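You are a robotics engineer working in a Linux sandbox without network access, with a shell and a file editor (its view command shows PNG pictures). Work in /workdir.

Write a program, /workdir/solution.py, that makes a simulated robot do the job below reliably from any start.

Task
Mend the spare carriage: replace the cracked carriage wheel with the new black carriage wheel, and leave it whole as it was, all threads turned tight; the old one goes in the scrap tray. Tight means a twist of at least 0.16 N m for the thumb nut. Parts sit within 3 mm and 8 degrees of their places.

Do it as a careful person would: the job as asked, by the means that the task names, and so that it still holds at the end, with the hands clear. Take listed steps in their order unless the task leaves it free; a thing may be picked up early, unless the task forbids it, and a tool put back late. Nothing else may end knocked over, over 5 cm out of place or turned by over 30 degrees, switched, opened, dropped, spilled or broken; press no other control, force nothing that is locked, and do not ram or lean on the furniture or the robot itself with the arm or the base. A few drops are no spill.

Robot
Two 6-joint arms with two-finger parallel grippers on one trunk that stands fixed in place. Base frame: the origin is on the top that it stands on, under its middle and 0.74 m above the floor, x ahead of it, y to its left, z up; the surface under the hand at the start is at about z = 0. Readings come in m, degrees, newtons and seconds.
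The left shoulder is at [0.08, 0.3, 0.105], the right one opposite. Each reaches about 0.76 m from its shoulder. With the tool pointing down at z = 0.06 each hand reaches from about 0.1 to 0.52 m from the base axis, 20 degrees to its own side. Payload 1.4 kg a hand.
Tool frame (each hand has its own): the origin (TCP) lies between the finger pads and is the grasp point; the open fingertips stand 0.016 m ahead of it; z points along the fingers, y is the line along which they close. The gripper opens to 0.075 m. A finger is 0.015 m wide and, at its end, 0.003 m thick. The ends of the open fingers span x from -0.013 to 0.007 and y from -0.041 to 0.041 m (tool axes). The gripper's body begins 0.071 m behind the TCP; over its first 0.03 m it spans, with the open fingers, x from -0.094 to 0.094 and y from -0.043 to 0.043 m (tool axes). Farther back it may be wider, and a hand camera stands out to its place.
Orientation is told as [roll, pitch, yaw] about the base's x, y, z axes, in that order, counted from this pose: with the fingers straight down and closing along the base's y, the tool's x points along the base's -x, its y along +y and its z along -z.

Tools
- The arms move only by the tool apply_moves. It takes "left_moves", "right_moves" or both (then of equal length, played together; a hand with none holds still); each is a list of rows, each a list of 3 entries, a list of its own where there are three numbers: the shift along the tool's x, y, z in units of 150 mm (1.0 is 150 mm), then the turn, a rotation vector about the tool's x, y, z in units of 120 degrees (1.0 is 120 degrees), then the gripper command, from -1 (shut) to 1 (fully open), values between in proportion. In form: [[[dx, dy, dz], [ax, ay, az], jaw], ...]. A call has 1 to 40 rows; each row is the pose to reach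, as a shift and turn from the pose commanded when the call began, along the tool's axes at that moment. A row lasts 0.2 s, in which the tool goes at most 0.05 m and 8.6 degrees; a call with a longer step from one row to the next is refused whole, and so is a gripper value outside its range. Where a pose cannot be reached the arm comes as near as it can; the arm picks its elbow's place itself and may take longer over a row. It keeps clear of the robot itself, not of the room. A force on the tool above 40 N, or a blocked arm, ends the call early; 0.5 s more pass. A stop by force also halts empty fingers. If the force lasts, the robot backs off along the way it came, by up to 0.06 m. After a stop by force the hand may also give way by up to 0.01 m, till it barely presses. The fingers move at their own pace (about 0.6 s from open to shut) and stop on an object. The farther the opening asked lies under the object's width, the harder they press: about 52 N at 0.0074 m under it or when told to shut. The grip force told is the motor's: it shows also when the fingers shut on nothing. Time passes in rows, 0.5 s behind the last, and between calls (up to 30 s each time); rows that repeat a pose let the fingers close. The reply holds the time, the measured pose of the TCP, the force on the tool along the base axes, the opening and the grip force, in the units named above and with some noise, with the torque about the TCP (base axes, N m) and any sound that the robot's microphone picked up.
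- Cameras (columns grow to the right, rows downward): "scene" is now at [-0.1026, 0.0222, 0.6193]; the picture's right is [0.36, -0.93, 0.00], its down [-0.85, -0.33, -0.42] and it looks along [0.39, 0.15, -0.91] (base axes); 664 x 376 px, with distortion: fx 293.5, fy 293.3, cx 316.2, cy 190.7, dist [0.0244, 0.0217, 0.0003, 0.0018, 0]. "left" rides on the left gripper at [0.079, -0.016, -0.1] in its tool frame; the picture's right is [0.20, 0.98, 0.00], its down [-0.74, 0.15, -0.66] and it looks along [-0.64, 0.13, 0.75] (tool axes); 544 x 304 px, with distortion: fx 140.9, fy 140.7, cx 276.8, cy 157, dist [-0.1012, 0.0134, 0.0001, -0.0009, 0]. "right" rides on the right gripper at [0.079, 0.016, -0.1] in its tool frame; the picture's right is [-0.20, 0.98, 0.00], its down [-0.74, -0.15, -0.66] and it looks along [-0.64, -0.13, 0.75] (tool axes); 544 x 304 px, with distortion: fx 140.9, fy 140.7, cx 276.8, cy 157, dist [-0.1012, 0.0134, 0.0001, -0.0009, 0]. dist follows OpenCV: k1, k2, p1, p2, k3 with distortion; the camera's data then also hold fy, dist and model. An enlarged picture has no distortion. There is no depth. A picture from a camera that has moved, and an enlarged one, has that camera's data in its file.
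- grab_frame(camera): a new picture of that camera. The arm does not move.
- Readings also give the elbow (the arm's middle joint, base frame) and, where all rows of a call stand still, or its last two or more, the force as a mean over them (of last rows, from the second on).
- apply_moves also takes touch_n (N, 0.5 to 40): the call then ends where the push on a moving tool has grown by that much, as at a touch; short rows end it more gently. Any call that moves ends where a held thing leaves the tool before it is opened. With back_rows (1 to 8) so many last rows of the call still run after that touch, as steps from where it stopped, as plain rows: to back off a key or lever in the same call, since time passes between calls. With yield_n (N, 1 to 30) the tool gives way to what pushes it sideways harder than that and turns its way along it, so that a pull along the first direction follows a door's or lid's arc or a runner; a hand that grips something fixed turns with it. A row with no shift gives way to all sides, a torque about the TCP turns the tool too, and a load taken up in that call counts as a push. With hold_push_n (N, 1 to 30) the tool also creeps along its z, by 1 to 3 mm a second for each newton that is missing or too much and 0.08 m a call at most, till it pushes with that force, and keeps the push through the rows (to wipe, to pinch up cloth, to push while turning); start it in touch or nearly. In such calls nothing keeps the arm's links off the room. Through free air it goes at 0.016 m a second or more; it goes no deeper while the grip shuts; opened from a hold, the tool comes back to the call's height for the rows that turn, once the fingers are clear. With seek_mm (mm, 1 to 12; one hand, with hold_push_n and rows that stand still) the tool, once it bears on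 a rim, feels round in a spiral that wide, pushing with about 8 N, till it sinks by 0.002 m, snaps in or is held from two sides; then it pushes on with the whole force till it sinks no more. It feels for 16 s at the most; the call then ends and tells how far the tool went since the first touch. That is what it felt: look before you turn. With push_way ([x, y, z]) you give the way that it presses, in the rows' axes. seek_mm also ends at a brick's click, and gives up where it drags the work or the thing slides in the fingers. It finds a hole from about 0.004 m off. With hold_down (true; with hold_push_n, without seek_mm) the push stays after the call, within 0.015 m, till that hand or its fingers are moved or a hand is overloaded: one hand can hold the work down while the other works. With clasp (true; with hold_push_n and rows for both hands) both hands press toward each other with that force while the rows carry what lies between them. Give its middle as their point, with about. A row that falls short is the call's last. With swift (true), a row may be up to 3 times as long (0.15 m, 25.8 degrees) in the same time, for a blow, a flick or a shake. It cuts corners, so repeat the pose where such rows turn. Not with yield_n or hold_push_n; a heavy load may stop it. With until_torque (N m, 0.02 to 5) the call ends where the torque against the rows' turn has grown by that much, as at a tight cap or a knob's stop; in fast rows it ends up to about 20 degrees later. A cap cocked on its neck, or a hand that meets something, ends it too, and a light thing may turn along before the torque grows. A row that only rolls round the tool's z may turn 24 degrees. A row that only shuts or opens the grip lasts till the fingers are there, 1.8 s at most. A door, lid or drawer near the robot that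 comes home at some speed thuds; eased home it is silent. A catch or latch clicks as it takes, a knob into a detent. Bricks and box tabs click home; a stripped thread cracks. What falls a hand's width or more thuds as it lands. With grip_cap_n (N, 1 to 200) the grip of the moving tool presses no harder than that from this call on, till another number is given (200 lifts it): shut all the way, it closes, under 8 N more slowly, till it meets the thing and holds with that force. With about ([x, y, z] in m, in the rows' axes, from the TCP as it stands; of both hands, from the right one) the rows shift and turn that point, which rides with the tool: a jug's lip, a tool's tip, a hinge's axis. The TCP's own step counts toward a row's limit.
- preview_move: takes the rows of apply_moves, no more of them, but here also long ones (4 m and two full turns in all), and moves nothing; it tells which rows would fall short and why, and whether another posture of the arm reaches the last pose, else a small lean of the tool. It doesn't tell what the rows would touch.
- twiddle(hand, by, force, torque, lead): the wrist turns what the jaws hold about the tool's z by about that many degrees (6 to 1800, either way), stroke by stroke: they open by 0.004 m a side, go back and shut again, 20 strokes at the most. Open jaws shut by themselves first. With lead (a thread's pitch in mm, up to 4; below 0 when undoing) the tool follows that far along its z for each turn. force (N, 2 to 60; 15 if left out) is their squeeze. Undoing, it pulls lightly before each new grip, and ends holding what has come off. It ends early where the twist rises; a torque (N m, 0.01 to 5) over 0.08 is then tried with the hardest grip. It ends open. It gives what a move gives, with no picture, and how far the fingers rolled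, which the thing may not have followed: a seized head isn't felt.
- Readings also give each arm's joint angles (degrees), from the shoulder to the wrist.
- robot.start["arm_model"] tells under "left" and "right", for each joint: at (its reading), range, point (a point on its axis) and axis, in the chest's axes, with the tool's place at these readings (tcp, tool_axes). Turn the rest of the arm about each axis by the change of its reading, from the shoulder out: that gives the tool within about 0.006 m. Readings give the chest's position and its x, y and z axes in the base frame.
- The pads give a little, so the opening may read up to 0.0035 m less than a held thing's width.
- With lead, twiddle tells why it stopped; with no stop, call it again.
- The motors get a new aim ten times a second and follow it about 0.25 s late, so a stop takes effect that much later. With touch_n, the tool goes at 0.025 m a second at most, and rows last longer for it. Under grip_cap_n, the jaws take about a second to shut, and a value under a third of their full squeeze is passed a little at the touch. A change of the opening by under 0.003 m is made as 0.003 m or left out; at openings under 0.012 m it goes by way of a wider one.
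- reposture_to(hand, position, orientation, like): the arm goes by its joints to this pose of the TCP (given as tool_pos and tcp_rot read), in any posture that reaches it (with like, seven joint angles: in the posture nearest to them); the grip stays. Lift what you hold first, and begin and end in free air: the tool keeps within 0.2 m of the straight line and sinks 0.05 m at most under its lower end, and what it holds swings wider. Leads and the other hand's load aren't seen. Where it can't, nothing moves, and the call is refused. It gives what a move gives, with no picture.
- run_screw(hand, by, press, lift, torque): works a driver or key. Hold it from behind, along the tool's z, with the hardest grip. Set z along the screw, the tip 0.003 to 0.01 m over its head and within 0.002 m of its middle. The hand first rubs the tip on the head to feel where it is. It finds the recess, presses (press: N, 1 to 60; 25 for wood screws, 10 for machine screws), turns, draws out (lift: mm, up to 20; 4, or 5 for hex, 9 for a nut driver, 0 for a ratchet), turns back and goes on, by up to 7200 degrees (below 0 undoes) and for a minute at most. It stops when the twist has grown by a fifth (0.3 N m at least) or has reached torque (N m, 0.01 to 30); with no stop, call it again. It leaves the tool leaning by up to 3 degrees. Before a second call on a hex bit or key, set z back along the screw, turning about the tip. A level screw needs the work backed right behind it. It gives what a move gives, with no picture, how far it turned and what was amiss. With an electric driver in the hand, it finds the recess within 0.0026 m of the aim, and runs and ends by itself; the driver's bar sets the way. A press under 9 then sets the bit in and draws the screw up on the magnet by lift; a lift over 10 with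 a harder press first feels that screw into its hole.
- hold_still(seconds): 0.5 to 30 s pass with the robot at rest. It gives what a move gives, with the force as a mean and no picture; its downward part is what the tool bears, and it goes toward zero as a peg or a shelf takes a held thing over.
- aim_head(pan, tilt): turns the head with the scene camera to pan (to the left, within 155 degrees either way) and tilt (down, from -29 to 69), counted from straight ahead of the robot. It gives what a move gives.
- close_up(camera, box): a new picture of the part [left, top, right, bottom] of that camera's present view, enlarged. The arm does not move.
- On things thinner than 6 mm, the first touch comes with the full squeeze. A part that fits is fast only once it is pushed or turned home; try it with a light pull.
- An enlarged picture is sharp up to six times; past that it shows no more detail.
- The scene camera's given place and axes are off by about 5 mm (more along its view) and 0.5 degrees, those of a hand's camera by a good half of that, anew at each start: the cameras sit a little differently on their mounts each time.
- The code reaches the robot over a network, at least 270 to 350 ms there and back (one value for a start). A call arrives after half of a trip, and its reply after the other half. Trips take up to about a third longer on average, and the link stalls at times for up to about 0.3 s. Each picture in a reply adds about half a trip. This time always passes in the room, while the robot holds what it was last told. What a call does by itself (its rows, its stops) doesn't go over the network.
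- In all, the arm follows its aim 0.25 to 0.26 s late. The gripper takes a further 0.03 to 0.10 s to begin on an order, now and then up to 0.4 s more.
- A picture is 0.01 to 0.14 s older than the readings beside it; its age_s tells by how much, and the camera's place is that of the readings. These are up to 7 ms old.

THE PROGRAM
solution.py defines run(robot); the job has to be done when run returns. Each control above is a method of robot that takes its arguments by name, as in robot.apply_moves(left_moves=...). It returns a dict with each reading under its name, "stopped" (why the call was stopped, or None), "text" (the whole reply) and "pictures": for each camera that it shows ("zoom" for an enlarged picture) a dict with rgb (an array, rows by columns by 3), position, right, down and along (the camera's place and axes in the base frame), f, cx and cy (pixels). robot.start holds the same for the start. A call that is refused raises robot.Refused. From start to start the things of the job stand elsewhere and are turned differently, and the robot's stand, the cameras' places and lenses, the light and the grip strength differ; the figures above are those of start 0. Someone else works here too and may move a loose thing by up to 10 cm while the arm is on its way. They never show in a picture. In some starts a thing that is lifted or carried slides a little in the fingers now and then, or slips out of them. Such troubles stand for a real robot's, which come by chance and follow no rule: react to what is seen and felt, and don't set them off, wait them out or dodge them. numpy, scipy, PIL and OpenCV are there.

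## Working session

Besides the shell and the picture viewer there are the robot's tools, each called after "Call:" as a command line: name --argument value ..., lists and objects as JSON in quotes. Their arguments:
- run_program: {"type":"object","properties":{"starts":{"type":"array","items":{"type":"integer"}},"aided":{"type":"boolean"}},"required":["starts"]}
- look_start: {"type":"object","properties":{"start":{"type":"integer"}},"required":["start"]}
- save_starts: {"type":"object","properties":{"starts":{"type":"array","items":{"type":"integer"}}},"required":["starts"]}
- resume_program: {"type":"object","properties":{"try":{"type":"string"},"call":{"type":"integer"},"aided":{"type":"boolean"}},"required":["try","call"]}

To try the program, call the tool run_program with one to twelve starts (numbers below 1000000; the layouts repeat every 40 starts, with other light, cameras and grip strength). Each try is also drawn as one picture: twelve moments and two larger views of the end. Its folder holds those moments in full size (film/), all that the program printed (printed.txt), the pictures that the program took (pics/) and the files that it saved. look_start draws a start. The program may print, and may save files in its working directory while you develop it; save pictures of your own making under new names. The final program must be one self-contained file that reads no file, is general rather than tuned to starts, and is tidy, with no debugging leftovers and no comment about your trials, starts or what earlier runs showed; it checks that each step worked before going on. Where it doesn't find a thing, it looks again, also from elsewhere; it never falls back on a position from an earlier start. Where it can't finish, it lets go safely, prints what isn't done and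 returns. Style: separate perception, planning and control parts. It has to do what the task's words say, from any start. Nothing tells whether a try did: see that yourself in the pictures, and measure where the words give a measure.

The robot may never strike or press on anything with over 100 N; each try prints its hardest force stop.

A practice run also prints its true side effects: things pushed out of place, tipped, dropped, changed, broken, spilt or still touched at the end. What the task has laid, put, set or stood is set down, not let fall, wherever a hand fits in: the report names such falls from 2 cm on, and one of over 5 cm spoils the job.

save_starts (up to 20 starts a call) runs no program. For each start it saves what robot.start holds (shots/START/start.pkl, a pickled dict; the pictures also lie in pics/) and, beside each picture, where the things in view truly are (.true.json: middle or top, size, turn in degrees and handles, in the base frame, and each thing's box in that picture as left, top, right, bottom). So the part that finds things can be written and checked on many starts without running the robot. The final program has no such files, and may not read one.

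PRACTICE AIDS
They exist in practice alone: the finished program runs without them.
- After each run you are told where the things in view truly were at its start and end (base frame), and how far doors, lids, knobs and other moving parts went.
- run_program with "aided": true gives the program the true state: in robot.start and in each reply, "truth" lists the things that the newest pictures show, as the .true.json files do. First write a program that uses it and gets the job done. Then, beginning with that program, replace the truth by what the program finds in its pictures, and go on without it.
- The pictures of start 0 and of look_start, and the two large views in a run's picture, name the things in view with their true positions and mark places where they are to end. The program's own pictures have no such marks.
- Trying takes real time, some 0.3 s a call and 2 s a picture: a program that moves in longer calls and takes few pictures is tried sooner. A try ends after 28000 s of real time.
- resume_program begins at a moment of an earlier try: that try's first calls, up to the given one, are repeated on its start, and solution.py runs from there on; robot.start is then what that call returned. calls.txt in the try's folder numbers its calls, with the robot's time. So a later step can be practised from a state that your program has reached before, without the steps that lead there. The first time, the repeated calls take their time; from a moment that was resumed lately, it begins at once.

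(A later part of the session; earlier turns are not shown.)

View /workdir/runs/029_start418/film.png

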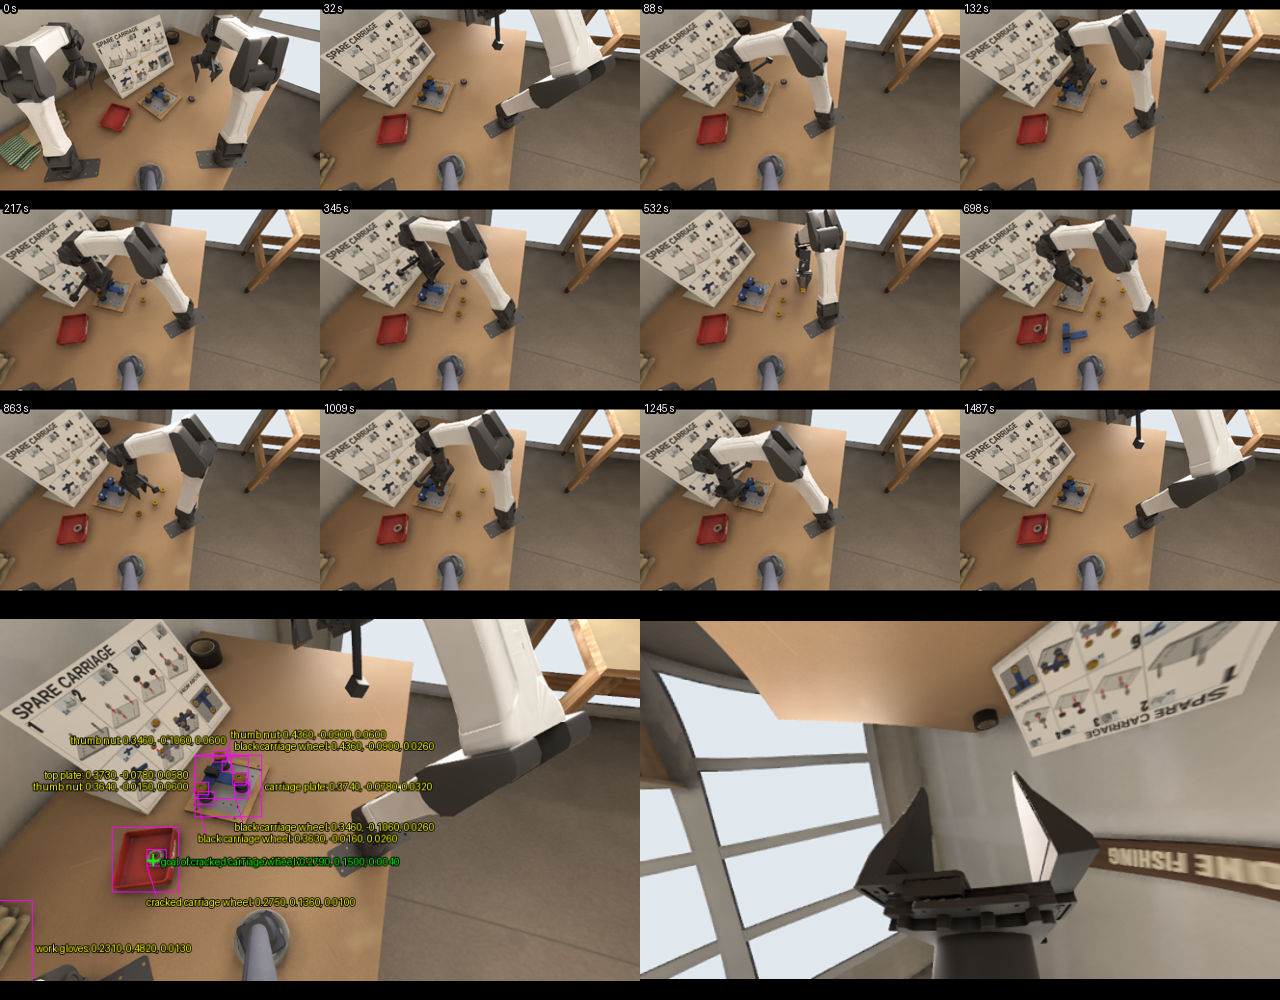

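Call:
run_program --starts '[424,425,426,427,428,429,430,431,432,433,434,435]'

```text
start 424: the program ran to its end; ended at 1324 s after 604 calls; force stops 0; side effects: none; picture: runs/030_start424/film.png
truly, at the start (base frame, m): black carriage wheel middle [0.166, 0.212, 0.006], turned 161.0 degrees; wheel spacer middle [0.444, 0.238, 0.014], turned -135.0 degrees; wheel spacer middle [0.444, 0.238, 0.038], turned -135.0 degrees; black carriage wheel middle [0.444, 0.238, 0.026], turned -135.0 degrees; wheel spacer middle [0.371, 0.164, 0.014], turned -135.0 degrees; wheel spacer middle [0.371, 0.164, 0.038], turned -135.0 degrees; black carriage wheel middle [0.371, 0.164, 0.026], turned -135.0 degrees; top plate middle [0.38, 0.228, 0.058], turned -135.0 degrees; thumb nut middle [0.354, 0.255, 0.06], turned -135.0 degrees; thumb nut middle [0.444, 0.238, 0.06], turned -135.0 degrees; thumb nut middle [0.371, 0.164, 0.06], turned -135.0 degrees; cracked carriage wheel middle [0.354, 0.255, 0.026], turned -135.0 degrees; carriage plate middle [0.382, 0.226, 0.032], turned -135.0 degrees; scrap tray middle [0.549, 0.431, 0.015], turned -122.0 degrees; duct tape middle [0.233, -0.361, 0.024], turned -115.0 degrees; leaflet middle [0.611, 0.082, 0.133], turned -131.0 degrees
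truly, at the end (base frame, m): wheel spacer middle [0.353, 0.255, 0.014], turned -135.0 degrees; black carriage wheel middle [0.353, 0.255, 0.026], turned -110.0 degrees; black carriage wheel middle [0.443, 0.237, 0.026], turned -136.0 degrees; black carriage wheel middle [0.369, 0.164, 0.026], turned -136.0 degrees; top plate middle [0.379, 0.228, 0.058], turned -136.0 degrees; thumb nut middle [0.354, 0.255, 0.06], turned -152.0 degrees; thumb nut middle [0.444, 0.237, 0.06], turned -75.0 degrees; thumb nut middle [0.369, 0.164, 0.06], turned -123.0 degrees; cracked carriage wheel middle [0.546, 0.43, 0.01], turned -110.0 degrees; scrap tray top [0.55, 0.431, 0.004], turned -122.0 degrees; carriage plate middle [0.381, 0.226, 0.032], turned -136.0 degrees; duct tape middle [0.233, -0.361, 0.024], turned -115.0 degrees; scrap tray middle [0.55, 0.431, 0.015], turned -122.0 degrees; leaflet middle [0.611, 0.082, 0.133], turned -131.0 degrees
The carriage is mended.

start 425: the program ran to its end; ended at 1508 s after 687 calls; force stops 0; side effects: none; picture: runs/030_start425/film.png
truly, at the start (base frame, m): black carriage wheel middle [0.331, -0.104, 0.006], turned -29.0 degrees; wheel spacer middle [0.479, 0.132, 0.014], turned -135.0 degrees; black carriage wheel middle [0.479, 0.132, 0.026], turned -135.0 degrees; wheel spacer middle [0.406, 0.058, 0.014], turned -135.0 degrees; wheel spacer middle [0.406, 0.058, 0.038], turned -135.0 degrees; black carriage wheel middle [0.406, 0.058, 0.026], turned -135.0 degrees; top plate middle [0.416, 0.122, 0.058], turned -135.0 degrees; thumb nut middle [0.389, 0.148, 0.06], turned -135.0 degrees; thumb nut middle [0.479, 0.132, 0.06], turned -135.0 degrees; thumb nut middle [0.406, 0.058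, 0.06], turned -135.0 degrees; cracked carriage wheel middle [0.389, 0.148, 0.026], turned -135.0 degrees; scrap tray top [0.588, 0.268, 0.004], turned -134.0 degrees; carriage plate middle [0.417, 0.12, 0.032], turned -135.0 degrees; scrap tray middle [0.588, 0.268, 0.015], turned -134.0 degrees; duct tape middle [0.269, -0.467, 0.024], turned -115.0 degrees; leaflet middle [0.613, -0.028, 0.133], turned -134.0 degrees
truly, at the end (base frame, m): wheel spacer middle [0.389, 0.148, 0.014], turned -137.0 degrees; wheel spacer middle [0.39, 0.148, 0.038], turned -140.0 degrees; black carriage wheel middle [0.39, 0.148, 0.026], turned -44.0 degrees; wheel spacer middle [0.48, 0.131, 0.014], turned -136.0 degrees; black carriage wheel middle [0.48, 0.131, 0.026], turned -136.0 degrees; wheel spacer middle [0.405, 0.057, 0.014], turned -135.0 degrees; wheel spacer middle [0.405, 0.057, 0.038], turned -135.0 degrees; black carriage wheel middle [0.405, 0.057, 0.026], turned -135.0 degrees; top plate middle [0.416, 0.122, 0.058], turned -136.0 degrees; thumb nut middle [0.389, 0.148, 0.06], turned -50.0 degrees; thumb nut middle [0.48, 0.131, 0.06], turned -135.0 degrees; thumb nut middle [0.405, 0.058, 0.06], turned -39.0 degrees; cracked carriage wheel middle [0.592, 0.264, 0.01], turned -112.0 degrees; scrap tray top [0.588, 0.268, 0.004], turned -134.0 degrees; duct tape middle [0.269, -0.467, 0.024], turned -115.0 degrees; carriage plate middle [0.417, 0.12, 0.032], turned -136.0 degrees
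Trouble: the top plate is not where it was
Trouble: stopped in row 8 (left hand): the held thing left the tool; the commanded pose is now the measured one
The carriage is mended.

start 426: the program ran to its end; ended at 1383 s after 629 calls; force stops 0; side effects: none; picture: runs/030_start426/film.png
truly, at the start (base frame, m): black carriage wheel middle [0.22, 0.119, 0.006], turned -143.0 degrees; wheel spacer middle [0.479, 0.273, 0.014], turned -135.0 degrees; black carriage wheel middle [0.479, 0.273, 0.026], turned -135.0 degrees; wheel spacer middle [0.406, 0.199, 0.014], turned -135.0 degrees; black carriage wheel middle [0.406, 0.199, 0.026], turned -135.0 degrees; top plate middle [0.416, 0.263, 0.058], turned -135.0 degrees; thumb nut middle [0.389, 0.29, 0.06], turned -135.0 degrees; thumb nut middle [0.479, 0.273, 0.06], turned -135.0 degrees; thumb nut middle [0.406, 0.199, 0.06], turned -135.0 degrees; cracked carriage wheel middle [0.389, 0.29, 0.026], turned -135.0 degrees; scrap tray top [0.522, 0.452, 0.004], turned -107.0 degrees; carriage plate middle [0.417, 0.262, 0.032], turned -135.0 degrees; duct tape middle [0.269, -0.325, 0.024], turned -115.0 degrees; scrap tray middle [0.522, 0.452, 0.015], turned -107.0 degrees; leaflet middle [0.557, 0.045, 0.133], turned -142.0 degrees
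truly, at the end (base frame, m): wheel spacer middle [0.389, 0.29, 0.014], turned -135.0 degrees; black carriage wheel middle [0.389, 0.291, 0.026], turned -96.0 degrees; wheel spacer middle [0.479, 0.272, 0.014], turned -136.0 degrees; black carriage wheel middle [0.479, 0.272, 0.026], turned -136.0 degrees; black carriage wheel middle [0.404, 0.2, 0.026], turned -135.0 degrees; top plate middle [0.415, 0.263, 0.058], turned -136.0 degrees; thumb nut middle [0.389, 0.29, 0.06], turned -115.0 degrees; thumb nut middle [0.479, 0.272, 0.06], turned -56.0 degrees; thumb nut middle [0.405, 0.199, 0.06], turned -19.0 degrees; cracked carriage wheel middle [0.524, 0.449, 0.01], turned -114.0 degrees; scrap tray top [0.524, 0.449, 0.004], turned -107.0 degrees; duct tape middle [0.269, -0.325, 0.024], turned -115.0 degrees; carriage plate middle [0.417, 0.261, 0.032], turned -136.0 degrees; leaflet middle [0.557, 0.045, 0.133], turned -142.0 degrees; scrap tray middle [0.524, 0.449, 0.015], turned -107.0 degrees
Trouble: the thumb nut is not where it was
The carriage is mended.

start 427: the program ran to its end; ended at 1359 s after 579 calls; force stops 0; side effects: none; picture: runs/030_start427/film.png
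truly, at the start (base frame, m): black carriage wheel middle [0.528, 0.271, 0.006], turned 125.0 degrees; wheel spacer middle [0.444, 0.238, 0.014], turned -135.0 degrees; wheel spacer middle [0.444, 0.238, 0.038], turned -135.0 degrees; black carriage wheel middle [0.444, 0.238, 0.026], turned -135.0 degrees; wheel spacer middle [0.371, 0.164, 0.014], turned -135.0 degrees; wheel spacer middle [0.371, 0.164, 0.038], turned -135.0 degrees; black carriage wheel middle [0.371, 0.164, 0.026], turned -135.0 degrees; top plate middle [0.38, 0.228, 0.058], turned -135.0 degrees; thumb nut middle [0.354, 0.255, 0.06], turned -135.0 degrees; thumb nut middle [0.444, 0.238, 0.06], turned -135.0 degrees; thumb nut middle [0.371, 0.164, 0.06], turned -135.0 degrees; cracked carriage wheel middle [0.354, 0.255, 0.026], turned -135.0 degrees; scrap tray top [0.554, 0.438, 0.004], turned -114.0 degrees; carriage plate middle [0.382, 0.226, 0.032], turned -135.0 degrees; duct tape middle [0.233, -0.361, 0.024], turned -115.0 degrees; scrap tray middle [0.554, 0.438, 0.015], turned -114.0 degrees
truly, at the end (base frame, m): black carriage wheel middle [0.354, 0.254, 0.026], turned 163.0 degrees; black carriage wheel middle [0.444, 0.237, 0.026], turned -136.0 degrees; black carriage wheel middle [0.37, 0.163, 0.026], turned -136.0 degrees; top plate middle [0.38, 0.227, 0.058], turned -136.0 degrees; thumb nut middle [0.354, 0.255, 0.06], turned -80.0 degrees; thumb nut middle [0.444, 0.237, 0.06], turned 146.0 degrees; thumb nut middle [0.37, 0.164, 0.06], turned -79.0 degrees; cracked carriage wheel middle [0.551, 0.436, 0.01], turned -109.0 degrees; scrap tray top [0.554, 0.438, 0.004], turned -114.0 degrees; carriage plate middle [0.382, 0.226, 0.032], turned -136.0 degrees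; duct tape middle [0.233, -0.361, 0.024], turned -115.0 degrees; scrap tray middle [0.554, 0.438, 0.015], turned -114.0 degrees; leaflet middle [0.588, 0.048, 0.133], turned -138.0 degrees
The carriage is mended.

start 428: the program ran to its end; ended at 1348 s after 589 calls; force stops 0; side effects: none; picture: runs/030_start428/film.png
truly, at the start (base frame, m): black carriage wheel middle [0.174, 0.288, 0.006], turned -167.0 degrees; wheel spacer middle [0.444, 0.238, 0.014], turned -135.0 degrees; wheel spacer middle [0.444, 0.238, 0.038], turned -135.0 degrees; black carriage wheel middle [0.444, 0.238, 0.026], turned -135.0 degrees; wheel spacer middle [0.371, 0.164, 0.014], turned -135.0 degrees; wheel spacer middle [0.371, 0.164, 0.038], turned -135.0 degrees; black carriage wheel middle [0.371, 0.164, 0.026], turned -135.0 degrees; top plate middle [0.38, 0.228, 0.058], turned -135.0 degrees; thumb nut middle [0.354, 0.255, 0.06], turned -135.0 degrees; thumb nut middle [0.444, 0.238, 0.06], turned -135.0 degrees; thumb nut middle [0.371, 0.164, 0.06], turned -135.0 degrees; cracked carriage wheel middle [0.354, 0.255, 0.026], turned -135.0 degrees; scrap tray top [0.563, 0.335, 0.004], turned -134.0 degrees; carriage plate middle [0.382, 0.226, 0.032], turned -135.0 degrees; scrap tray middle [0.563, 0.335, 0.015], turned -134.0 degrees; duct tape middle [0.233, -0.361, 0.024], turned -115.0 degrees
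truly, at the end (base frame, m): wheel spacer middle [0.354, 0.255, 0.014], turned -135.0 degrees; black carriage wheel middle [0.354, 0.255, 0.026], turned -82.0 degrees; wheel spacer middle [0.444, 0.237, 0.014], turned -135.0 degrees; black carriage wheel middle [0.444, 0.237, 0.026], turned -135.0 degrees; black carriage wheel middle [0.37, 0.164, 0.026], turned -136.0 degrees; top plate middle [0.38, 0.228, 0.058], turned -136.0 degrees; thumb nut middle [0.354, 0.255, 0.06], turned -52.0 degrees; thumb nut middle [0.444, 0.237, 0.06], turned -4.0 degrees; thumb nut middle [0.37, 0.164, 0.06], turned -62.0 degrees; cracked carriage wheel middle [0.56, 0.335, 0.01], turned -122.0 degrees; scrap tray top [0.563, 0.335, 0.004], turned -134.0 degrees; carriage plate middle [0.382, 0.226, 0.032], turned -136.0 degrees; duct tape middle [0.233, -0.361, 0.024], turned -115.0 degrees; leaflet middle [0.532, 0.041, 0.133], turned -130.0 degrees; scrap tray middle [0.563, 0.335, 0.015], turned -134.0 degrees
The carriage is mended.

start 429: the program ran to its end; ended at 1316 s after 622 calls; force stops 0; side effects: none; picture: runs/030_start429/film.png
truly, at the start (base frame, m): black carriage wheel middle [0.235, 0.243, 0.006], turned 94.0 degrees; black carriage wheel middle [0.55, 0.202, 0.026], turned -135.0 degrees; wheel spacer middle [0.477, 0.129, 0.014], turned -135.0 degrees; wheel spacer middle [0.477, 0.129, 0.038], turned -135.0 degrees; black carriage wheel middle [0.477, 0.129, 0.026], turned -135.0 degrees; top plate middle [0.486, 0.192, 0.058], turned -135.0 degrees; thumb nut middle [0.46, 0.219, 0.06], turned -135.0 degrees; thumb nut middle [0.55, 0.202, 0.06], turned -135.0 degrees; thumb nut middle [0.477, 0.129, 0.06],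 turned -135.0 degrees; cracked carriage wheel middle [0.46, 0.219, 0.026], turned -135.0 degrees; duct tape middle [0.339, -0.396, 0.024], turned -115.0 degrees; carriage plate middle [0.488, 0.191, 0.032], turned -135.0 degrees; scrap tray middle [0.601, 0.436, 0.015], turned -128.0 degrees; leaflet middle [0.578, -0.041, 0.133], turned -149.0 degrees
truly, at the end (base frame, m): wheel spacer middle [0.46, 0.218, 0.014], turned -135.0 degrees; wheel spacer middle [0.46, 0.218, 0.038], turned -129.0 degrees; black carriage wheel middle [0.46, 0.218, 0.026], turned 71.0 degrees; black carriage wheel middle [0.55, 0.201, 0.026], turned -135.0 degrees; wheel spacer middle [0.477, 0.127, 0.038], turned -135.0 degrees; black carriage wheel middle [0.477, 0.127, 0.026], turned -135.0 degrees; top plate middle [0.486, 0.191, 0.058], turned -135.0 degrees; thumb nut middle [0.46, 0.218, 0.06], turned -112.0 degrees; thumb nut middle [0.55, 0.201, 0.06], turned -168.0 degrees; thumb nut middle [0.477, 0.127, 0.06], turned -122.0 degrees; cracked carriage wheel middle [0.602, 0.437, 0.01], turned -108.0 degrees; scrap tray top [0.601, 0.435, 0.004], turned -128.0 degrees; duct tape middle [0.339, -0.396, 0.024], turned -115.0 degrees; carriage plate middle [0.488, 0.19, 0.032], turned -135.0 degrees
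The carriage is mended.

start 430: the program ran to its end; ended at 1411 s after 638 calls; force stops 0; side effects: none; picture: runs/030_start430/film.png
truly, at the start (base frame, m): black carriage wheel middle [0.241, 0.13, 0.006], turned -157.0 degrees; wheel spacer middle [0.479, 0.202, 0.014], turned -135.0 degrees; black carriage wheel middle [0.479, 0.202, 0.026], turned -135.0 degrees; wheel spacer middle [0.406, 0.129, 0.014], turned -135.0 degrees; wheel spacer middle [0.406, 0.129, 0.038], turned -135.0 degrees; black carriage wheel middle [0.406, 0.129, 0.026], turned -135.0 degrees; top plate middle [0.416, 0.192, 0.058], turned -135.0 degrees; thumb nut middle [0.389, 0.219, 0.06], turned -135.0 degrees; thumb nut middle [0.479, 0.202, 0.06], turned -135.0 degrees; thumb nut middle [0.406, 0.129, 0.06], turned -135.0 degrees; cracked carriage wheel middle [0.389, 0.219, 0.026], turned -135.0 degrees; scrap tray top [0.679, 0.388, 0.004], turned -136.0 degrees; duct tape middle [0.269, -0.396, 0.024], turned -115.0 degrees; carriage plate middle [0.417, 0.191, 0.032], turned -135.0 degrees; scrap tray middle [0.679, 0.388, 0.015], turned -136.0 degrees; leaflet middle [0.572, -0.038, 0.133], turned -139.0 degrees
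truly, at the end (base frame, m): wheel spacer middle [0.387, 0.219, 0.014], turned -134.0 degrees; black carriage wheel middle [0.387, 0.219, 0.026], turned -128.0 degrees; black carriage wheel middle [0.478, 0.202, 0.026], turned -135.0 degrees; black carriage wheel middle [0.404, 0.129, 0.026], turned -135.0 degrees; top plate middle [0.414, 0.192, 0.058], turned -135.0 degrees; thumb nut middle [0.388, 0.219, 0.06], turned -82.0 degrees; thumb nut middle [0.478, 0.202, 0.06], turned 145.0 degrees; thumb nut middle [0.405, 0.129, 0.06], turned -74.0 degrees; cracked carriage wheel middle [0.68, 0.388, 0.01], turned -113.0 degrees; scrap tray top [0.679, 0.388, 0.004], turned -136.0 degrees; duct tape middle [0.269, -0.396, 0.024], turned -115.0 degrees; carriage plate middle [0.416, 0.191, 0.032], turned -135.0 degrees
The carriage is mended.

start 431: the program ran to its end; ended at 1339 s after 602 calls; force stops 0; side effects: none; picture: runs/030_start431/film.png
truly, at the start (base frame, m): wheel spacer middle [0.389, 0.219, 0.014], turned -135.0 degrees; black carriage wheel middle [0.576, 0.24, 0.006], turned -52.0 degrees; wheel spacer middle [0.479, 0.202, 0.014], turned -135.0 degrees; black carriage wheel middle [0.479, 0.202, 0.026], turned -135.0 degrees; wheel spacer middle [0.406, 0.129, 0.014], turned -135.0 degrees; wheel spacer middle [0.406, 0.129, 0.038], turned -135.0 degrees; black carriage wheel middle [0.406, 0.129, 0.026], turned -135.0 degrees; top plate middle [0.416, 0.192, 0.058], turned -135.0 degrees; thumb nut middle [0.389, 0.219, 0.06], turned -135.0 degrees; thumb nut middle [0.479, 0.202, 0.06], turned -135.0 degrees; thumb nut middle [0.406, 0.129, 0.06], turned -135.0 degrees; cracked carriage wheel middle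 [0.389, 0.219, 0.026], turned -135.0 degrees; scrap tray top [0.69, 0.339, 0.004], turned -143.0 degrees; carriage plate middle [0.417, 0.191, 0.032], turned -135.0 degrees; duct tape middle [0.269, -0.396, 0.024], turned -115.0 degrees; scrap tray middle [0.69, 0.339, 0.015], turned -143.0 degrees
truly, at the end (base frame, m): black carriage wheel middle [0.389, 0.22, 0.026], turned -45.0 degrees; black carriage wheel middle [0.479, 0.201, 0.026], turned -135.0 degrees; black carriage wheel middle [0.404, 0.129, 0.026], turned -136.0 degrees; top plate middle [0.415, 0.192, 0.058], turned -136.0 degrees; thumb nut middle [0.389, 0.22, 0.06], turned -110.0 degrees; thumb nut middle [0.48, 0.201, 0.06], turned -67.0 degrees; thumb nut middle [0.405, 0.129, 0.06], turned -36.0 degrees; cracked carriage wheel middle [0.7, 0.328, 0.01], turned -120.0 degrees; scrap tray top [0.69, 0.339, 0.004], turned -143.0 degrees; carriage plate middle [0.417, 0.191, 0.032], turned -136.0 degrees; duct tape middle [0.269, -0.396, 0.024], turned -115.0 degrees
The carriage is mended.

start 432: the program ran to its end; ended at 1274 s after 565 calls; force stops 0; side effects: none; picture: runs/030_start432/film.png
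truly, at the start (base frame, m): wheel spacer middle [0.354, 0.255, 0.014], turned -135.0 degrees; black carriage wheel middle [0.131, 0.194, 0.006], turned 75.0 degrees; wheel spacer middle [0.444, 0.238, 0.014], turned -135.0 degrees; black carriage wheel middle [0.444, 0.238, 0.026], turned -135.0 degrees; wheel spacer middle [0.371, 0.164, 0.014], turned -135.0 degrees; wheel spacer middle [0.371, 0.164, 0.038], turned -135.0 degrees; black carriage wheel middle [0.371, 0.164, 0.026], turned -135.0 degrees; top plate middle [0.38, 0.228, 0.058], turned -135.0 degrees; thumb nut middle [0.354, 0.255, 0.06], turned -135.0 degrees; thumb nut middle [0.444, 0.238, 0.06], turned -135.0 degrees; thumb nut middle [0.371, 0.164, 0.06], turned -135.0 degrees; cracked carriage wheel middle [0.354, 0.255, 0.026], turned -135.0 degrees; scrap tray top [0.548, 0.41, 0.004], turned -105.0 degrees; carriage plate middle [0.382, 0.226, 0.032], turned -135.0 degrees; scrap tray middle [0.548, 0.41, 0.015], turned -105.0 degrees; duct tape middle [0.233, -0.361, 0.024], turned -115.0 degrees
truly, at the end (base frame, m): wheel spacer middle [0.354, 0.255, 0.014], turned -136.0 degrees; black carriage wheel middle [0.354, 0.255, 0.026], turned 63.0 degrees; black carriage wheel middle [0.444, 0.237, 0.026], turned -136.0 degrees; black carriage wheel middle [0.369, 0.164, 0.026], turned -136.0 degrees; top plate middle [0.38, 0.228, 0.058], turned -136.0 degrees; thumb nut middle [0.354, 0.255, 0.06], turned -63.0 degrees; thumb nut middle [0.444, 0.237, 0.06], turned -71.0 degrees; thumb nut middle [0.37, 0.164, 0.06], turned -46.0 degrees; cracked carriage wheel middle [0.549, 0.408, 0.01], turned -114.0 degrees; scrap tray top [0.548, 0.41, 0.004], turned -105.0 degrees; duct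 tape middle [0.233, -0.361, 0.024], turned -115.0 degrees; carriage plate middle [0.382, 0.226, 0.032], turned -136.0 degrees; scrap tray middle [0.548, 0.41, 0.015], turned -105.0 degrees; leaflet middle [0.607, 0.109, 0.133], turned -142.0 degrees
The carriage is mended.

start 433: the program ran to its end; ended at 1426 s after 616 calls; force stops 0; side effects: none; picture: runs/030_start433/film.png
truly, at the start (base frame, m): black carriage wheel middle [0.356, 0.015, 0.006], turned 19.0 degrees; wheel spacer middle [0.346, -0.068, 0.014], turned -90.0 degrees; black carriage wheel middle [0.346, -0.068, 0.026], turned -90.0 degrees; black carriage wheel middle [0.346, -0.172, 0.026], turned -90.0 degrees; top plate middle [0.308, -0.12, 0.058], turned -90.0 degrees; thumb nut middle [0.27, -0.12, 0.06], turned -90.0 degrees; thumb nut middle [0.346, -0.068, 0.06], turned -90.0 degrees; thumb nut middle [0.346, -0.172, 0.06], turned -90.0 degrees; cracked carriage wheel middle [0.27, -0.12, 0.026], turned -90.0 degrees; scrap tray top [0.317, 0.197, 0.004], turned -68.0 degrees; scrap tray middle [0.317, 0.197, 0.015], turned -68.0 degrees; carriage plate middle [0.31, -0.12, 0.032], turned -90.0 degrees; leaflet middle [0.554, -0.12, 0.133], turned -90.0 degrees; work gloves middle [0.604, 0.378, 0.013], turned -80.0 degrees; duct tape middle [0.62, -0.64, 0.024], turned -70.0 degrees
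truly, at the end (base frame, m): wheel spacer middle [0.27, -0.12, 0.014], turned -91.0 degrees; black carriage wheel middle [0.27, -0.119, 0.026], turned -48.0 degrees; wheel spacer middle [0.346, -0.069, 0.014], turned -91.0 degrees; black carriage wheel middle [0.346, -0.069, 0.026], turned -91.0 degrees; wheel spacer middle [0.345, -0.173, 0.038], turned -91.0 degrees; black carriage wheel middle [0.345, -0.173, 0.026], turned -91.0 degrees; top plate middle [0.307, -0.12, 0.058], turned -91.0 degrees; thumb nut middle [0.27, -0.12, 0.06], turned -73.0 degrees; thumb nut middle [0.347, -0.069, 0.06], turned 65.0 degrees; thumb nut middle [0.345, -0.173, 0.06], turned -42.0 degrees; cracked carriage wheel middle [0.319, 0.202, 0.01], turned -68.0 degrees; scrap tray top [0.317, 0.197, 0.004], turned -68.0 degrees; scrap tray middle [0.317, 0.197, 0.015], turned -68.0 degrees; carriage plate middle [0.31, -0.12, 0.032], turned -91.0 degrees; leaflet middle [0.554, -0.12, 0.133], turned -90.0 degrees
Trouble: the top plate is not where it was
The carriage is mended.

start 434: the program ran to its end; ended at 1418 s after 614 calls; force stops 0; side effects: none; picture: runs/030_start434/film.png
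truly, at the start (base frame, m): wheel spacer middle [0.354, 0.113, 0.014], turned -135.0 degrees; wheel spacer middle [0.354, 0.113, 0.038], turned -135.0 degrees; black carriage wheel middle [0.327, -0.108, 0.006], turned 85.0 degrees; wheel spacer middle [0.444, 0.096, 0.014], turned -135.0 degrees; wheel spacer middle [0.444, 0.096, 0.038], turned -135.0 degrees; black carriage wheel middle [0.444, 0.096, 0.026], turned -135.0 degrees; wheel spacer middle [0.371, 0.023, 0.014], turned -135.0 degrees; wheel spacer middle [0.371, 0.023, 0.038], turned -135.0 degrees; black carriage wheel middle [0.371, 0.023, 0.026], turned -135.0 degrees; top plate middle [0.38, 0.086, 0.058], turned -135.0 degrees; thumb nut middle [0.354, 0.113, 0.06], turned -135.0 degrees; thumb nut middle [0.444, 0.096, 0.06], turned -135.0 degrees; thumb nut middle [0.371, 0.023, 0.06], turned -135.0 degrees; cracked carriage wheel middle [0.354, 0.113, 0.026], turned -135.0 degrees; scrap tray top [0.571, 0.2, 0.004], turned -145.0 degrees; scrap tray middle [0.571, 0.2, 0.015], turned -145.0 degrees
truly, at the end (base frame, m): wheel spacer middle [0.354, 0.114, 0.014], turned -136.0 degrees; wheel spacer middle [0.354, 0.114, 0.038], turned -146.0 degrees; black carriage wheel middle [0.354, 0.114, 0.026], turned 93.0 degrees; wheel spacer middle [0.444, 0.095, 0.038], turned -136.0 degrees; black carriage wheel middle [0.444, 0.095, 0.026], turned -136.0 degrees; wheel spacer middle [0.369, 0.023, 0.014], turned -136.0 degrees; wheel spacer middle [0.369, 0.023, 0.038], turned -136.0 degrees; black carriage wheel middle [0.369, 0.023, 0.026], turned -136.0 degrees; top plate middle [0.38, 0.086, 0.058], turned -136.0 degrees; thumb nut middle [0.354, 0.114, 0.06], turned -80.0 degrees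; thumb nut middle [0.444, 0.095, 0.06], turned -82.0 degrees; thumb nut middle [0.37, 0.023, 0.06], turned -171.0 degrees; cracked carriage wheel middle [0.57, 0.198, 0.01], turned -113.0 degrees; scrap tray top [0.571, 0.2, 0.004], turned -145.0 degrees; leaflet middle [0.545, -0.138, 0.133], turned -127.0 degrees; duct tape middle [0.233, -0.502, 0.024], turned -115.0 degrees
The carriage is mended.

start 435: the program ran to its end; ended at 1323 s after 597 calls; force stops 0; side effects: none; picture: runs/030_start435/film.png
truly, at the start (base frame, m): wheel spacer middle [0.32, -0.07, 0.014], turned -90.0 degrees; wheel spacer middle [0.32, -0.07, 0.038], turned -90.0 degrees; black carriage wheel middle [0.203, -0.158, 0.006], turned -172.0 degrees; wheel spacer middle [0.396, -0.018, 0.014], turned -90.0 degrees; wheel spacer middle [0.396, -0.018, 0.038], turned -90.0 degrees; black carriage wheel middle [0.396, -0.018, 0.026], turned -90.0 degrees; black carriage wheel middle [0.396, -0.122, 0.026], turned -90.0 degrees; top plate middle [0.358, -0.07, 0.058], turned -90.0 degrees; thumb nut middle [0.32, -0.07, 0.06], turned -90.0 degrees; thumb nut middle [0.396, -0.018, 0.06], turned -90.0 degrees; thumb nut middle [0.396, -0.122, 0.06], turned -90.0 degrees; cracked carriage wheel middle [0.32, -0.07, 0.026], turned -90.0 degrees; scrap tray top [0.381, 0.243, 0.004], turned -121.0 degrees; scrap tray middle [0.381, 0.243, 0.015], turned -121.0 degrees; carriage plate middle [0.36, -0.07, 0.032], turned -90.0 degrees; work gloves middle [0.654, 0.428, 0.013], turned -80.0 degrees
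truly, at the end (base frame, m): wheel spacer middle [0.32, -0.07, 0.014], turned -91.0 degrees; black carriage wheel middle [0.32, -0.07, 0.026], turned -176.0 degrees; wheel spacer middle [0.396, -0.019, 0.014], turned -91.0 degrees; wheel spacer middle [0.396, -0.019, 0.038], turned -91.0 degrees; black carriage wheel middle [0.396, -0.019, 0.026], turned -91.0 degrees; black carriage wheel middle [0.395, -0.123, 0.026], turned -90.0 degrees; top plate middle [0.358, -0.071, 0.058], turned -91.0 degrees; thumb nut middle [0.32, -0.07, 0.06], turned -72.0 degrees; thumb nut middle [0.397, -0.019, 0.06], turned -162.0 degrees; thumb nut middle [0.395, -0.123, 0.06], turned -176.0 degrees; cracked carriage wheel middle [0.383, 0.239, 0.01], turned -45.0 degrees; scrap tray top [0.381, 0.24, 0.004], turned -121.0 degrees; scrap tray middle [0.381, 0.24, 0.015], turned -121.0 degrees; carriage plate middle [0.36, -0.07, 0.032], turned -91.0 degrees
The carriage is mended.
```

Call:
run_program --starts '[436,437,438,439]'

```text
start 436: the program ran to its end; ended at 1360 s after 617 calls; force stops 0; side effects: none; picture: runs/031_start436/film.png
truly, at the start (base frame, m): wheel spacer middle [0.424, 0.184, 0.014], turned -135.0 degrees; black carriage wheel middle [0.269, 0.168, 0.006], turned -68.0 degrees; wheel spacer middle [0.515, 0.167, 0.014], turned -135.0 degrees; black carriage wheel middle [0.515, 0.167, 0.026], turned -135.0 degrees; wheel spacer middle [0.441, 0.093, 0.014], turned -135.0 degrees; wheel spacer middle [0.441, 0.093, 0.038], turned -135.0 degrees; black carriage wheel middle [0.441, 0.093, 0.026], turned -135.0 degrees; top plate middle [0.451, 0.157, 0.058], turned -135.0 degrees; thumb nut middle [0.424,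 0.184, 0.06], turned -135.0 degrees; thumb nut middle [0.515, 0.167, 0.06], turned -135.0 degrees; thumb nut middle [0.441, 0.093, 0.06], turned -135.0 degrees; cracked carriage wheel middle [0.424, 0.184, 0.026], turned -135.0 degrees; scrap tray top [0.601, 0.342, 0.004], turned -160.0 degrees; carriage plate middle [0.453, 0.156, 0.032], turned -135.0 degrees; duct tape middle [0.304, -0.431, 0.024], turned -115.0 degrees; scrap tray middle [0.601, 0.342, 0.015], turned -160.0 degrees
truly, at the end (base frame, m): black carriage wheel middle [0.423, 0.184, 0.026], turned -42.0 degrees; black carriage wheel middle [0.513, 0.167, 0.026], turned -136.0 degrees; wheel spacer middle [0.44, 0.093, 0.038], turned -135.0 degrees; black carriage wheel middle [0.44, 0.093, 0.026], turned -136.0 degrees; top plate middle [0.449, 0.157, 0.058], turned -135.0 degrees; thumb nut middle [0.423, 0.184, 0.06], turned -118.0 degrees; thumb nut middle [0.514, 0.167, 0.06], turned -111.0 degrees; thumb nut middle [0.44, 0.093, 0.06], turned -5.0 degrees; cracked carriage wheel middle [0.603, 0.342, 0.01], turned -113.0 degrees; scrap tray top [0.601, 0.342, 0.004], turned -160.0 degrees; duct tape middle [0.304, -0.431, 0.024], turned -115.0 degrees; carriage plate middle [0.451, 0.156, 0.032], turned -135.0 degrees
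Trouble: the new wheel is not where it was
The carriage is mended.

start 437: the program ran to its end; ended at 1342 s after 591 calls; force stops 0; side effects: none; picture: runs/031_start437/film.png
truly, at the start (base frame, m): wheel spacer middle [0.354, 0.184, 0.014], turned -135.0 degrees; wheel spacer middle [0.354, 0.184, 0.038], turned -135.0 degrees; black carriage wheel middle [0.331, 0.009, 0.006], turned -59.0 degrees; wheel spacer middle [0.444, 0.167, 0.014], turned -135.0 degrees; black carriage wheel middle [0.444, 0.167, 0.026], turned -135.0 degrees; wheel spacer middle [0.371, 0.093, 0.014], turned -135.0 degrees; wheel spacer middle [0.371, 0.093, 0.038], turned -135.0 degrees; black carriage wheel middle [0.371, 0.093, 0.026], turned -135.0 degrees; top plate middle [0.38, 0.157, 0.058], turned -135.0 degrees; thumb nut middle [0.354, 0.184, 0.06], turned -135.0 degrees; thumb nut middle [0.444, 0.167, 0.06], turned -135.0 degrees; thumb nut middle [0.371, 0.093, 0.06], turned -135.0 degrees; cracked carriage wheel middle [0.354, 0.184, 0.026], turned -135.0 degrees; scrap tray top [0.618, 0.308, 0.004], turned -123.0 degrees; carriage plate middle [0.382, 0.156, 0.032], turned -135.0 degrees; duct tape middle [0.233, -0.431, 0.024], turned -115.0 degrees
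truly, at the end (base frame, m): black carriage wheel middle [0.354, 0.185, 0.026], turned -19.0 degrees; black carriage wheel middle [0.444, 0.166, 0.026], turned -136.0 degrees; wheel spacer middle [0.369, 0.094, 0.038], turned -136.0 degrees; black carriage wheel middle [0.369, 0.094, 0.026], turned -136.0 degrees; top plate middle [0.38, 0.157, 0.058], turned -136.0 degrees; thumb nut middle [0.354, 0.185, 0.06], turned -135.0 degrees; thumb nut middle [0.444, 0.166, 0.06], turned -76.0 degrees; thumb nut middle [0.37, 0.094, 0.06], turned -56.0 degrees; cracked carriage wheel middle [0.621, 0.308, 0.01], turned -113.0 degrees; scrap tray top [0.618, 0.308, 0.004], turned -123.0 degrees; duct tape middle [0.233, -0.431, 0.024], turned -115.0 degrees; carriage plate middle [0.382, 0.156, 0.032], turned -136.0 degrees; leaflet middle [0.517, -0.065, 0.133], turned -148.0 degrees
The carriage is mended.

start 438: the program ran to its end; ended at 1599 s after 747 calls; force stops 0; side effects: none; picture: runs/031_start438/film.png
truly, at the start (base frame, m): black carriage wheel middle [0.339, 0.122, 0.006], turned 117.0 degrees; wheel spacer middle [0.515, 0.238, 0.014], turned -135.0 degrees; black carriage wheel middle [0.515, 0.238, 0.026], turned -135.0 degrees; wheel spacer middle [0.441, 0.164, 0.014], turned -135.0 degrees; wheel spacer middle [0.441, 0.164, 0.038], turned -135.0 degrees; black carriage wheel middle [0.441, 0.164, 0.026], turned -135.0 degrees; top plate middle [0.451, 0.228, 0.058], turned -135.0 degrees; thumb nut middle [0.424, 0.255, 0.06], turned -135.0 degrees; thumb nut middle [0.515, 0.238, 0.06], turned -135.0 degrees; thumb nut middle [0.441, 0.164, 0.06], turned -135.0 degrees; cracked carriage wheel middle [0.424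, 0.255, 0.026], turned -135.0 degrees; scrap tray top [0.592, 0.393, 0.004], turned -107.0 degrees; carriage plate middle [0.453, 0.226, 0.032], turned -135.0 degrees; duct tape middle [0.304, -0.361, 0.024], turned -115.0 degrees; scrap tray middle [0.592, 0.393, 0.015], turned -107.0 degrees; leaflet middle [0.643, 0.081, 0.133], turned -141.0 degrees
truly, at the end (base frame, m): wheel spacer middle [0.425, 0.255, 0.014], turned -134.0 degrees; wheel spacer middle [0.425, 0.255, 0.038], turned -129.0 degrees; black carriage wheel middle [0.425, 0.255, 0.026], turned 126.0 degrees; wheel spacer middle [0.515, 0.237, 0.014], turned -136.0 degrees; black carriage wheel middle [0.515, 0.237, 0.026], turned -136.0 degrees; wheel spacer middle [0.44, 0.164, 0.038], turned -136.0 degrees; black carriage wheel middle [0.44, 0.164, 0.026], turned -136.0 degrees; top plate middle [0.451, 0.228, 0.058], turned -136.0 degrees; thumb nut middle [0.425, 0.255, 0.06], turned -76.0 degrees; thumb nut middle [0.515, 0.237, 0.06], turned -151.0 degrees; thumb nut middle [0.44, 0.164, 0.06], turned 78.0 degrees; cracked carriage wheel middle [0.595, 0.393, 0.01], turned -117.0 degrees; scrap tray top [0.592, 0.393, 0.004], turned -107.0 degrees; duct tape middle [0.304, -0.361, 0.024], turned -115.0 degrees; carriage plate middle [0.452, 0.226, 0.032], turned -136.0 degrees
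Trouble: stopped in row 5 (left hand): the held thing left the tool; the commanded pose is now the measured one
Trouble: stopped in row 9 (left hand): the held thing left the tool; the commanded pose is now the measured one
Trouble: stopped in row 9 (left hand): the held thing left the tool; the commanded pose is now the measured one
The carriage is mended.

start 439: the program ran to its end; ended at 1400 s after 609 calls; force stops 0; side effects: none; picture: runs/031_start439/film.png
truly, at the start (base frame, m): black carriage wheel middle [0.245, -0.023, 0.006], turned 124.0 degrees; black carriage wheel middle [0.409, 0.202, 0.026], turned -135.0 degrees; black carriage wheel middle [0.335, 0.129, 0.026], turned -135.0 degrees; top plate middle [0.345, 0.192, 0.058], turned -135.0 degrees; thumb nut middle [0.318, 0.219, 0.06], turned -135.0 degrees; thumb nut middle [0.409, 0.202, 0.06], turned -135.0 degrees; thumb nut middle [0.335, 0.129, 0.06], turned -135.0 degrees; cracked carriage wheel middle [0.318, 0.219, 0.026], turned -135.0 degrees; carriage plate middle [0.346, 0.191, 0.032], turned -135.0 degrees; scrap tray middle [0.507, 0.397, 0.015], turned -151.0 degrees; duct tape middle [0.198, -0.396, 0.024], turned -115.0 degrees; leaflet middle [0.566, 0.021, 0.133], turned -139.0 degrees
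truly, at the end (base frame, m): black carriage wheel middle [0.318, 0.219, 0.026], turned 172.0 degrees; black carriage wheel middle [0.408, 0.201, 0.026], turned -136.0 degrees; black carriage wheel middle [0.334, 0.129, 0.026], turned -135.0 degrees; top plate middle [0.344, 0.192, 0.058], turned -136.0 degrees; thumb nut middle [0.319, 0.22, 0.06], turned 137.0 degrees; thumb nut middle [0.409, 0.201, 0.06], turned 34.0 degrees; thumb nut middle [0.334, 0.129, 0.06], turned -43.0 degrees; cracked carriage wheel middle [0.487, 0.387, 0.01], turned -104.0 degrees; scrap tray top [0.507, 0.397, 0.004], turned -151.0 degrees; duct tape middle [0.198, -0.396, 0.024], turned -115.0 degrees; carriage plate middle [0.346, 0.191, 0.032], turned -136.0 degrees; scrap tray middle [0.507, 0.397, 0.015], turned -151.0 degrees
Trouble: the new wheel is not where it was
The carriage is mended.
```

```bash
cd /workdir; python3 - <<'E'
from PIL import Image, ImageDraw
import glob
runs=sorted(glob.glob('runs/029_start*')+glob.glob('runs/030_start*')+glob.glob('runs/031_start*'),key=lambda s:s[-3:])
for k,part in enumerate((runs[:12],runs[12:24],runs[24:])):
    rows=(len(part)+2)//3
    sheet=Image.new('RGB',(3*640,rows*400))
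    for i,r in enumerate(part):
        f=sorted(glob.glob(r+'/film/*'))[-1]
        im=Image.open(f).convert('RGB'); ImageDraw.Draw(im).text((300,4),r[-3:],fill=(255,255,0))
        sheet.paste(im,((i%3)*640,(i//3)*400))
    sheet.save(f'/tmp/ends_final_{k}.png')
E
cat runs/02[89]_start4*/printed.txt runs/03[01]_start4*/printed.txt | sed 's/row [0-9]* ([a-z]* hand)//' | sort | uniq -c; grep -lc "left the tool" runs/02[89]_start4*/printed.txt runs/03[01]_start4*/printed.txt; md5sum solution.py runs/031_start439/solution.py runs/028_start400/solution.py
```

```text
     40 The carriage is mended.
      6 Trouble: stopped in : the held thing left the tool; the commanded pose is now the measured one
      3 Trouble: the new wheel is not where it was
      1 Trouble: the spacer is not where it was
      4 Trouble: the thumb nut is not where it was
      2 Trouble: the top plate is not where it was
runs/029_start418/printed.txt
runs/029_start421/printed.txt
runs/030_start425/printed.txt
runs/031_start438/printed.txt
165ec491628ca5bc01866621e1cbdde5  solution.py
165ec491628ca5bc01866621e1cbdde5  runs/031_start439/solution.py
165ec491628ca5bc01866621e1cbdde5  runs/028_start400/solution.py
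```

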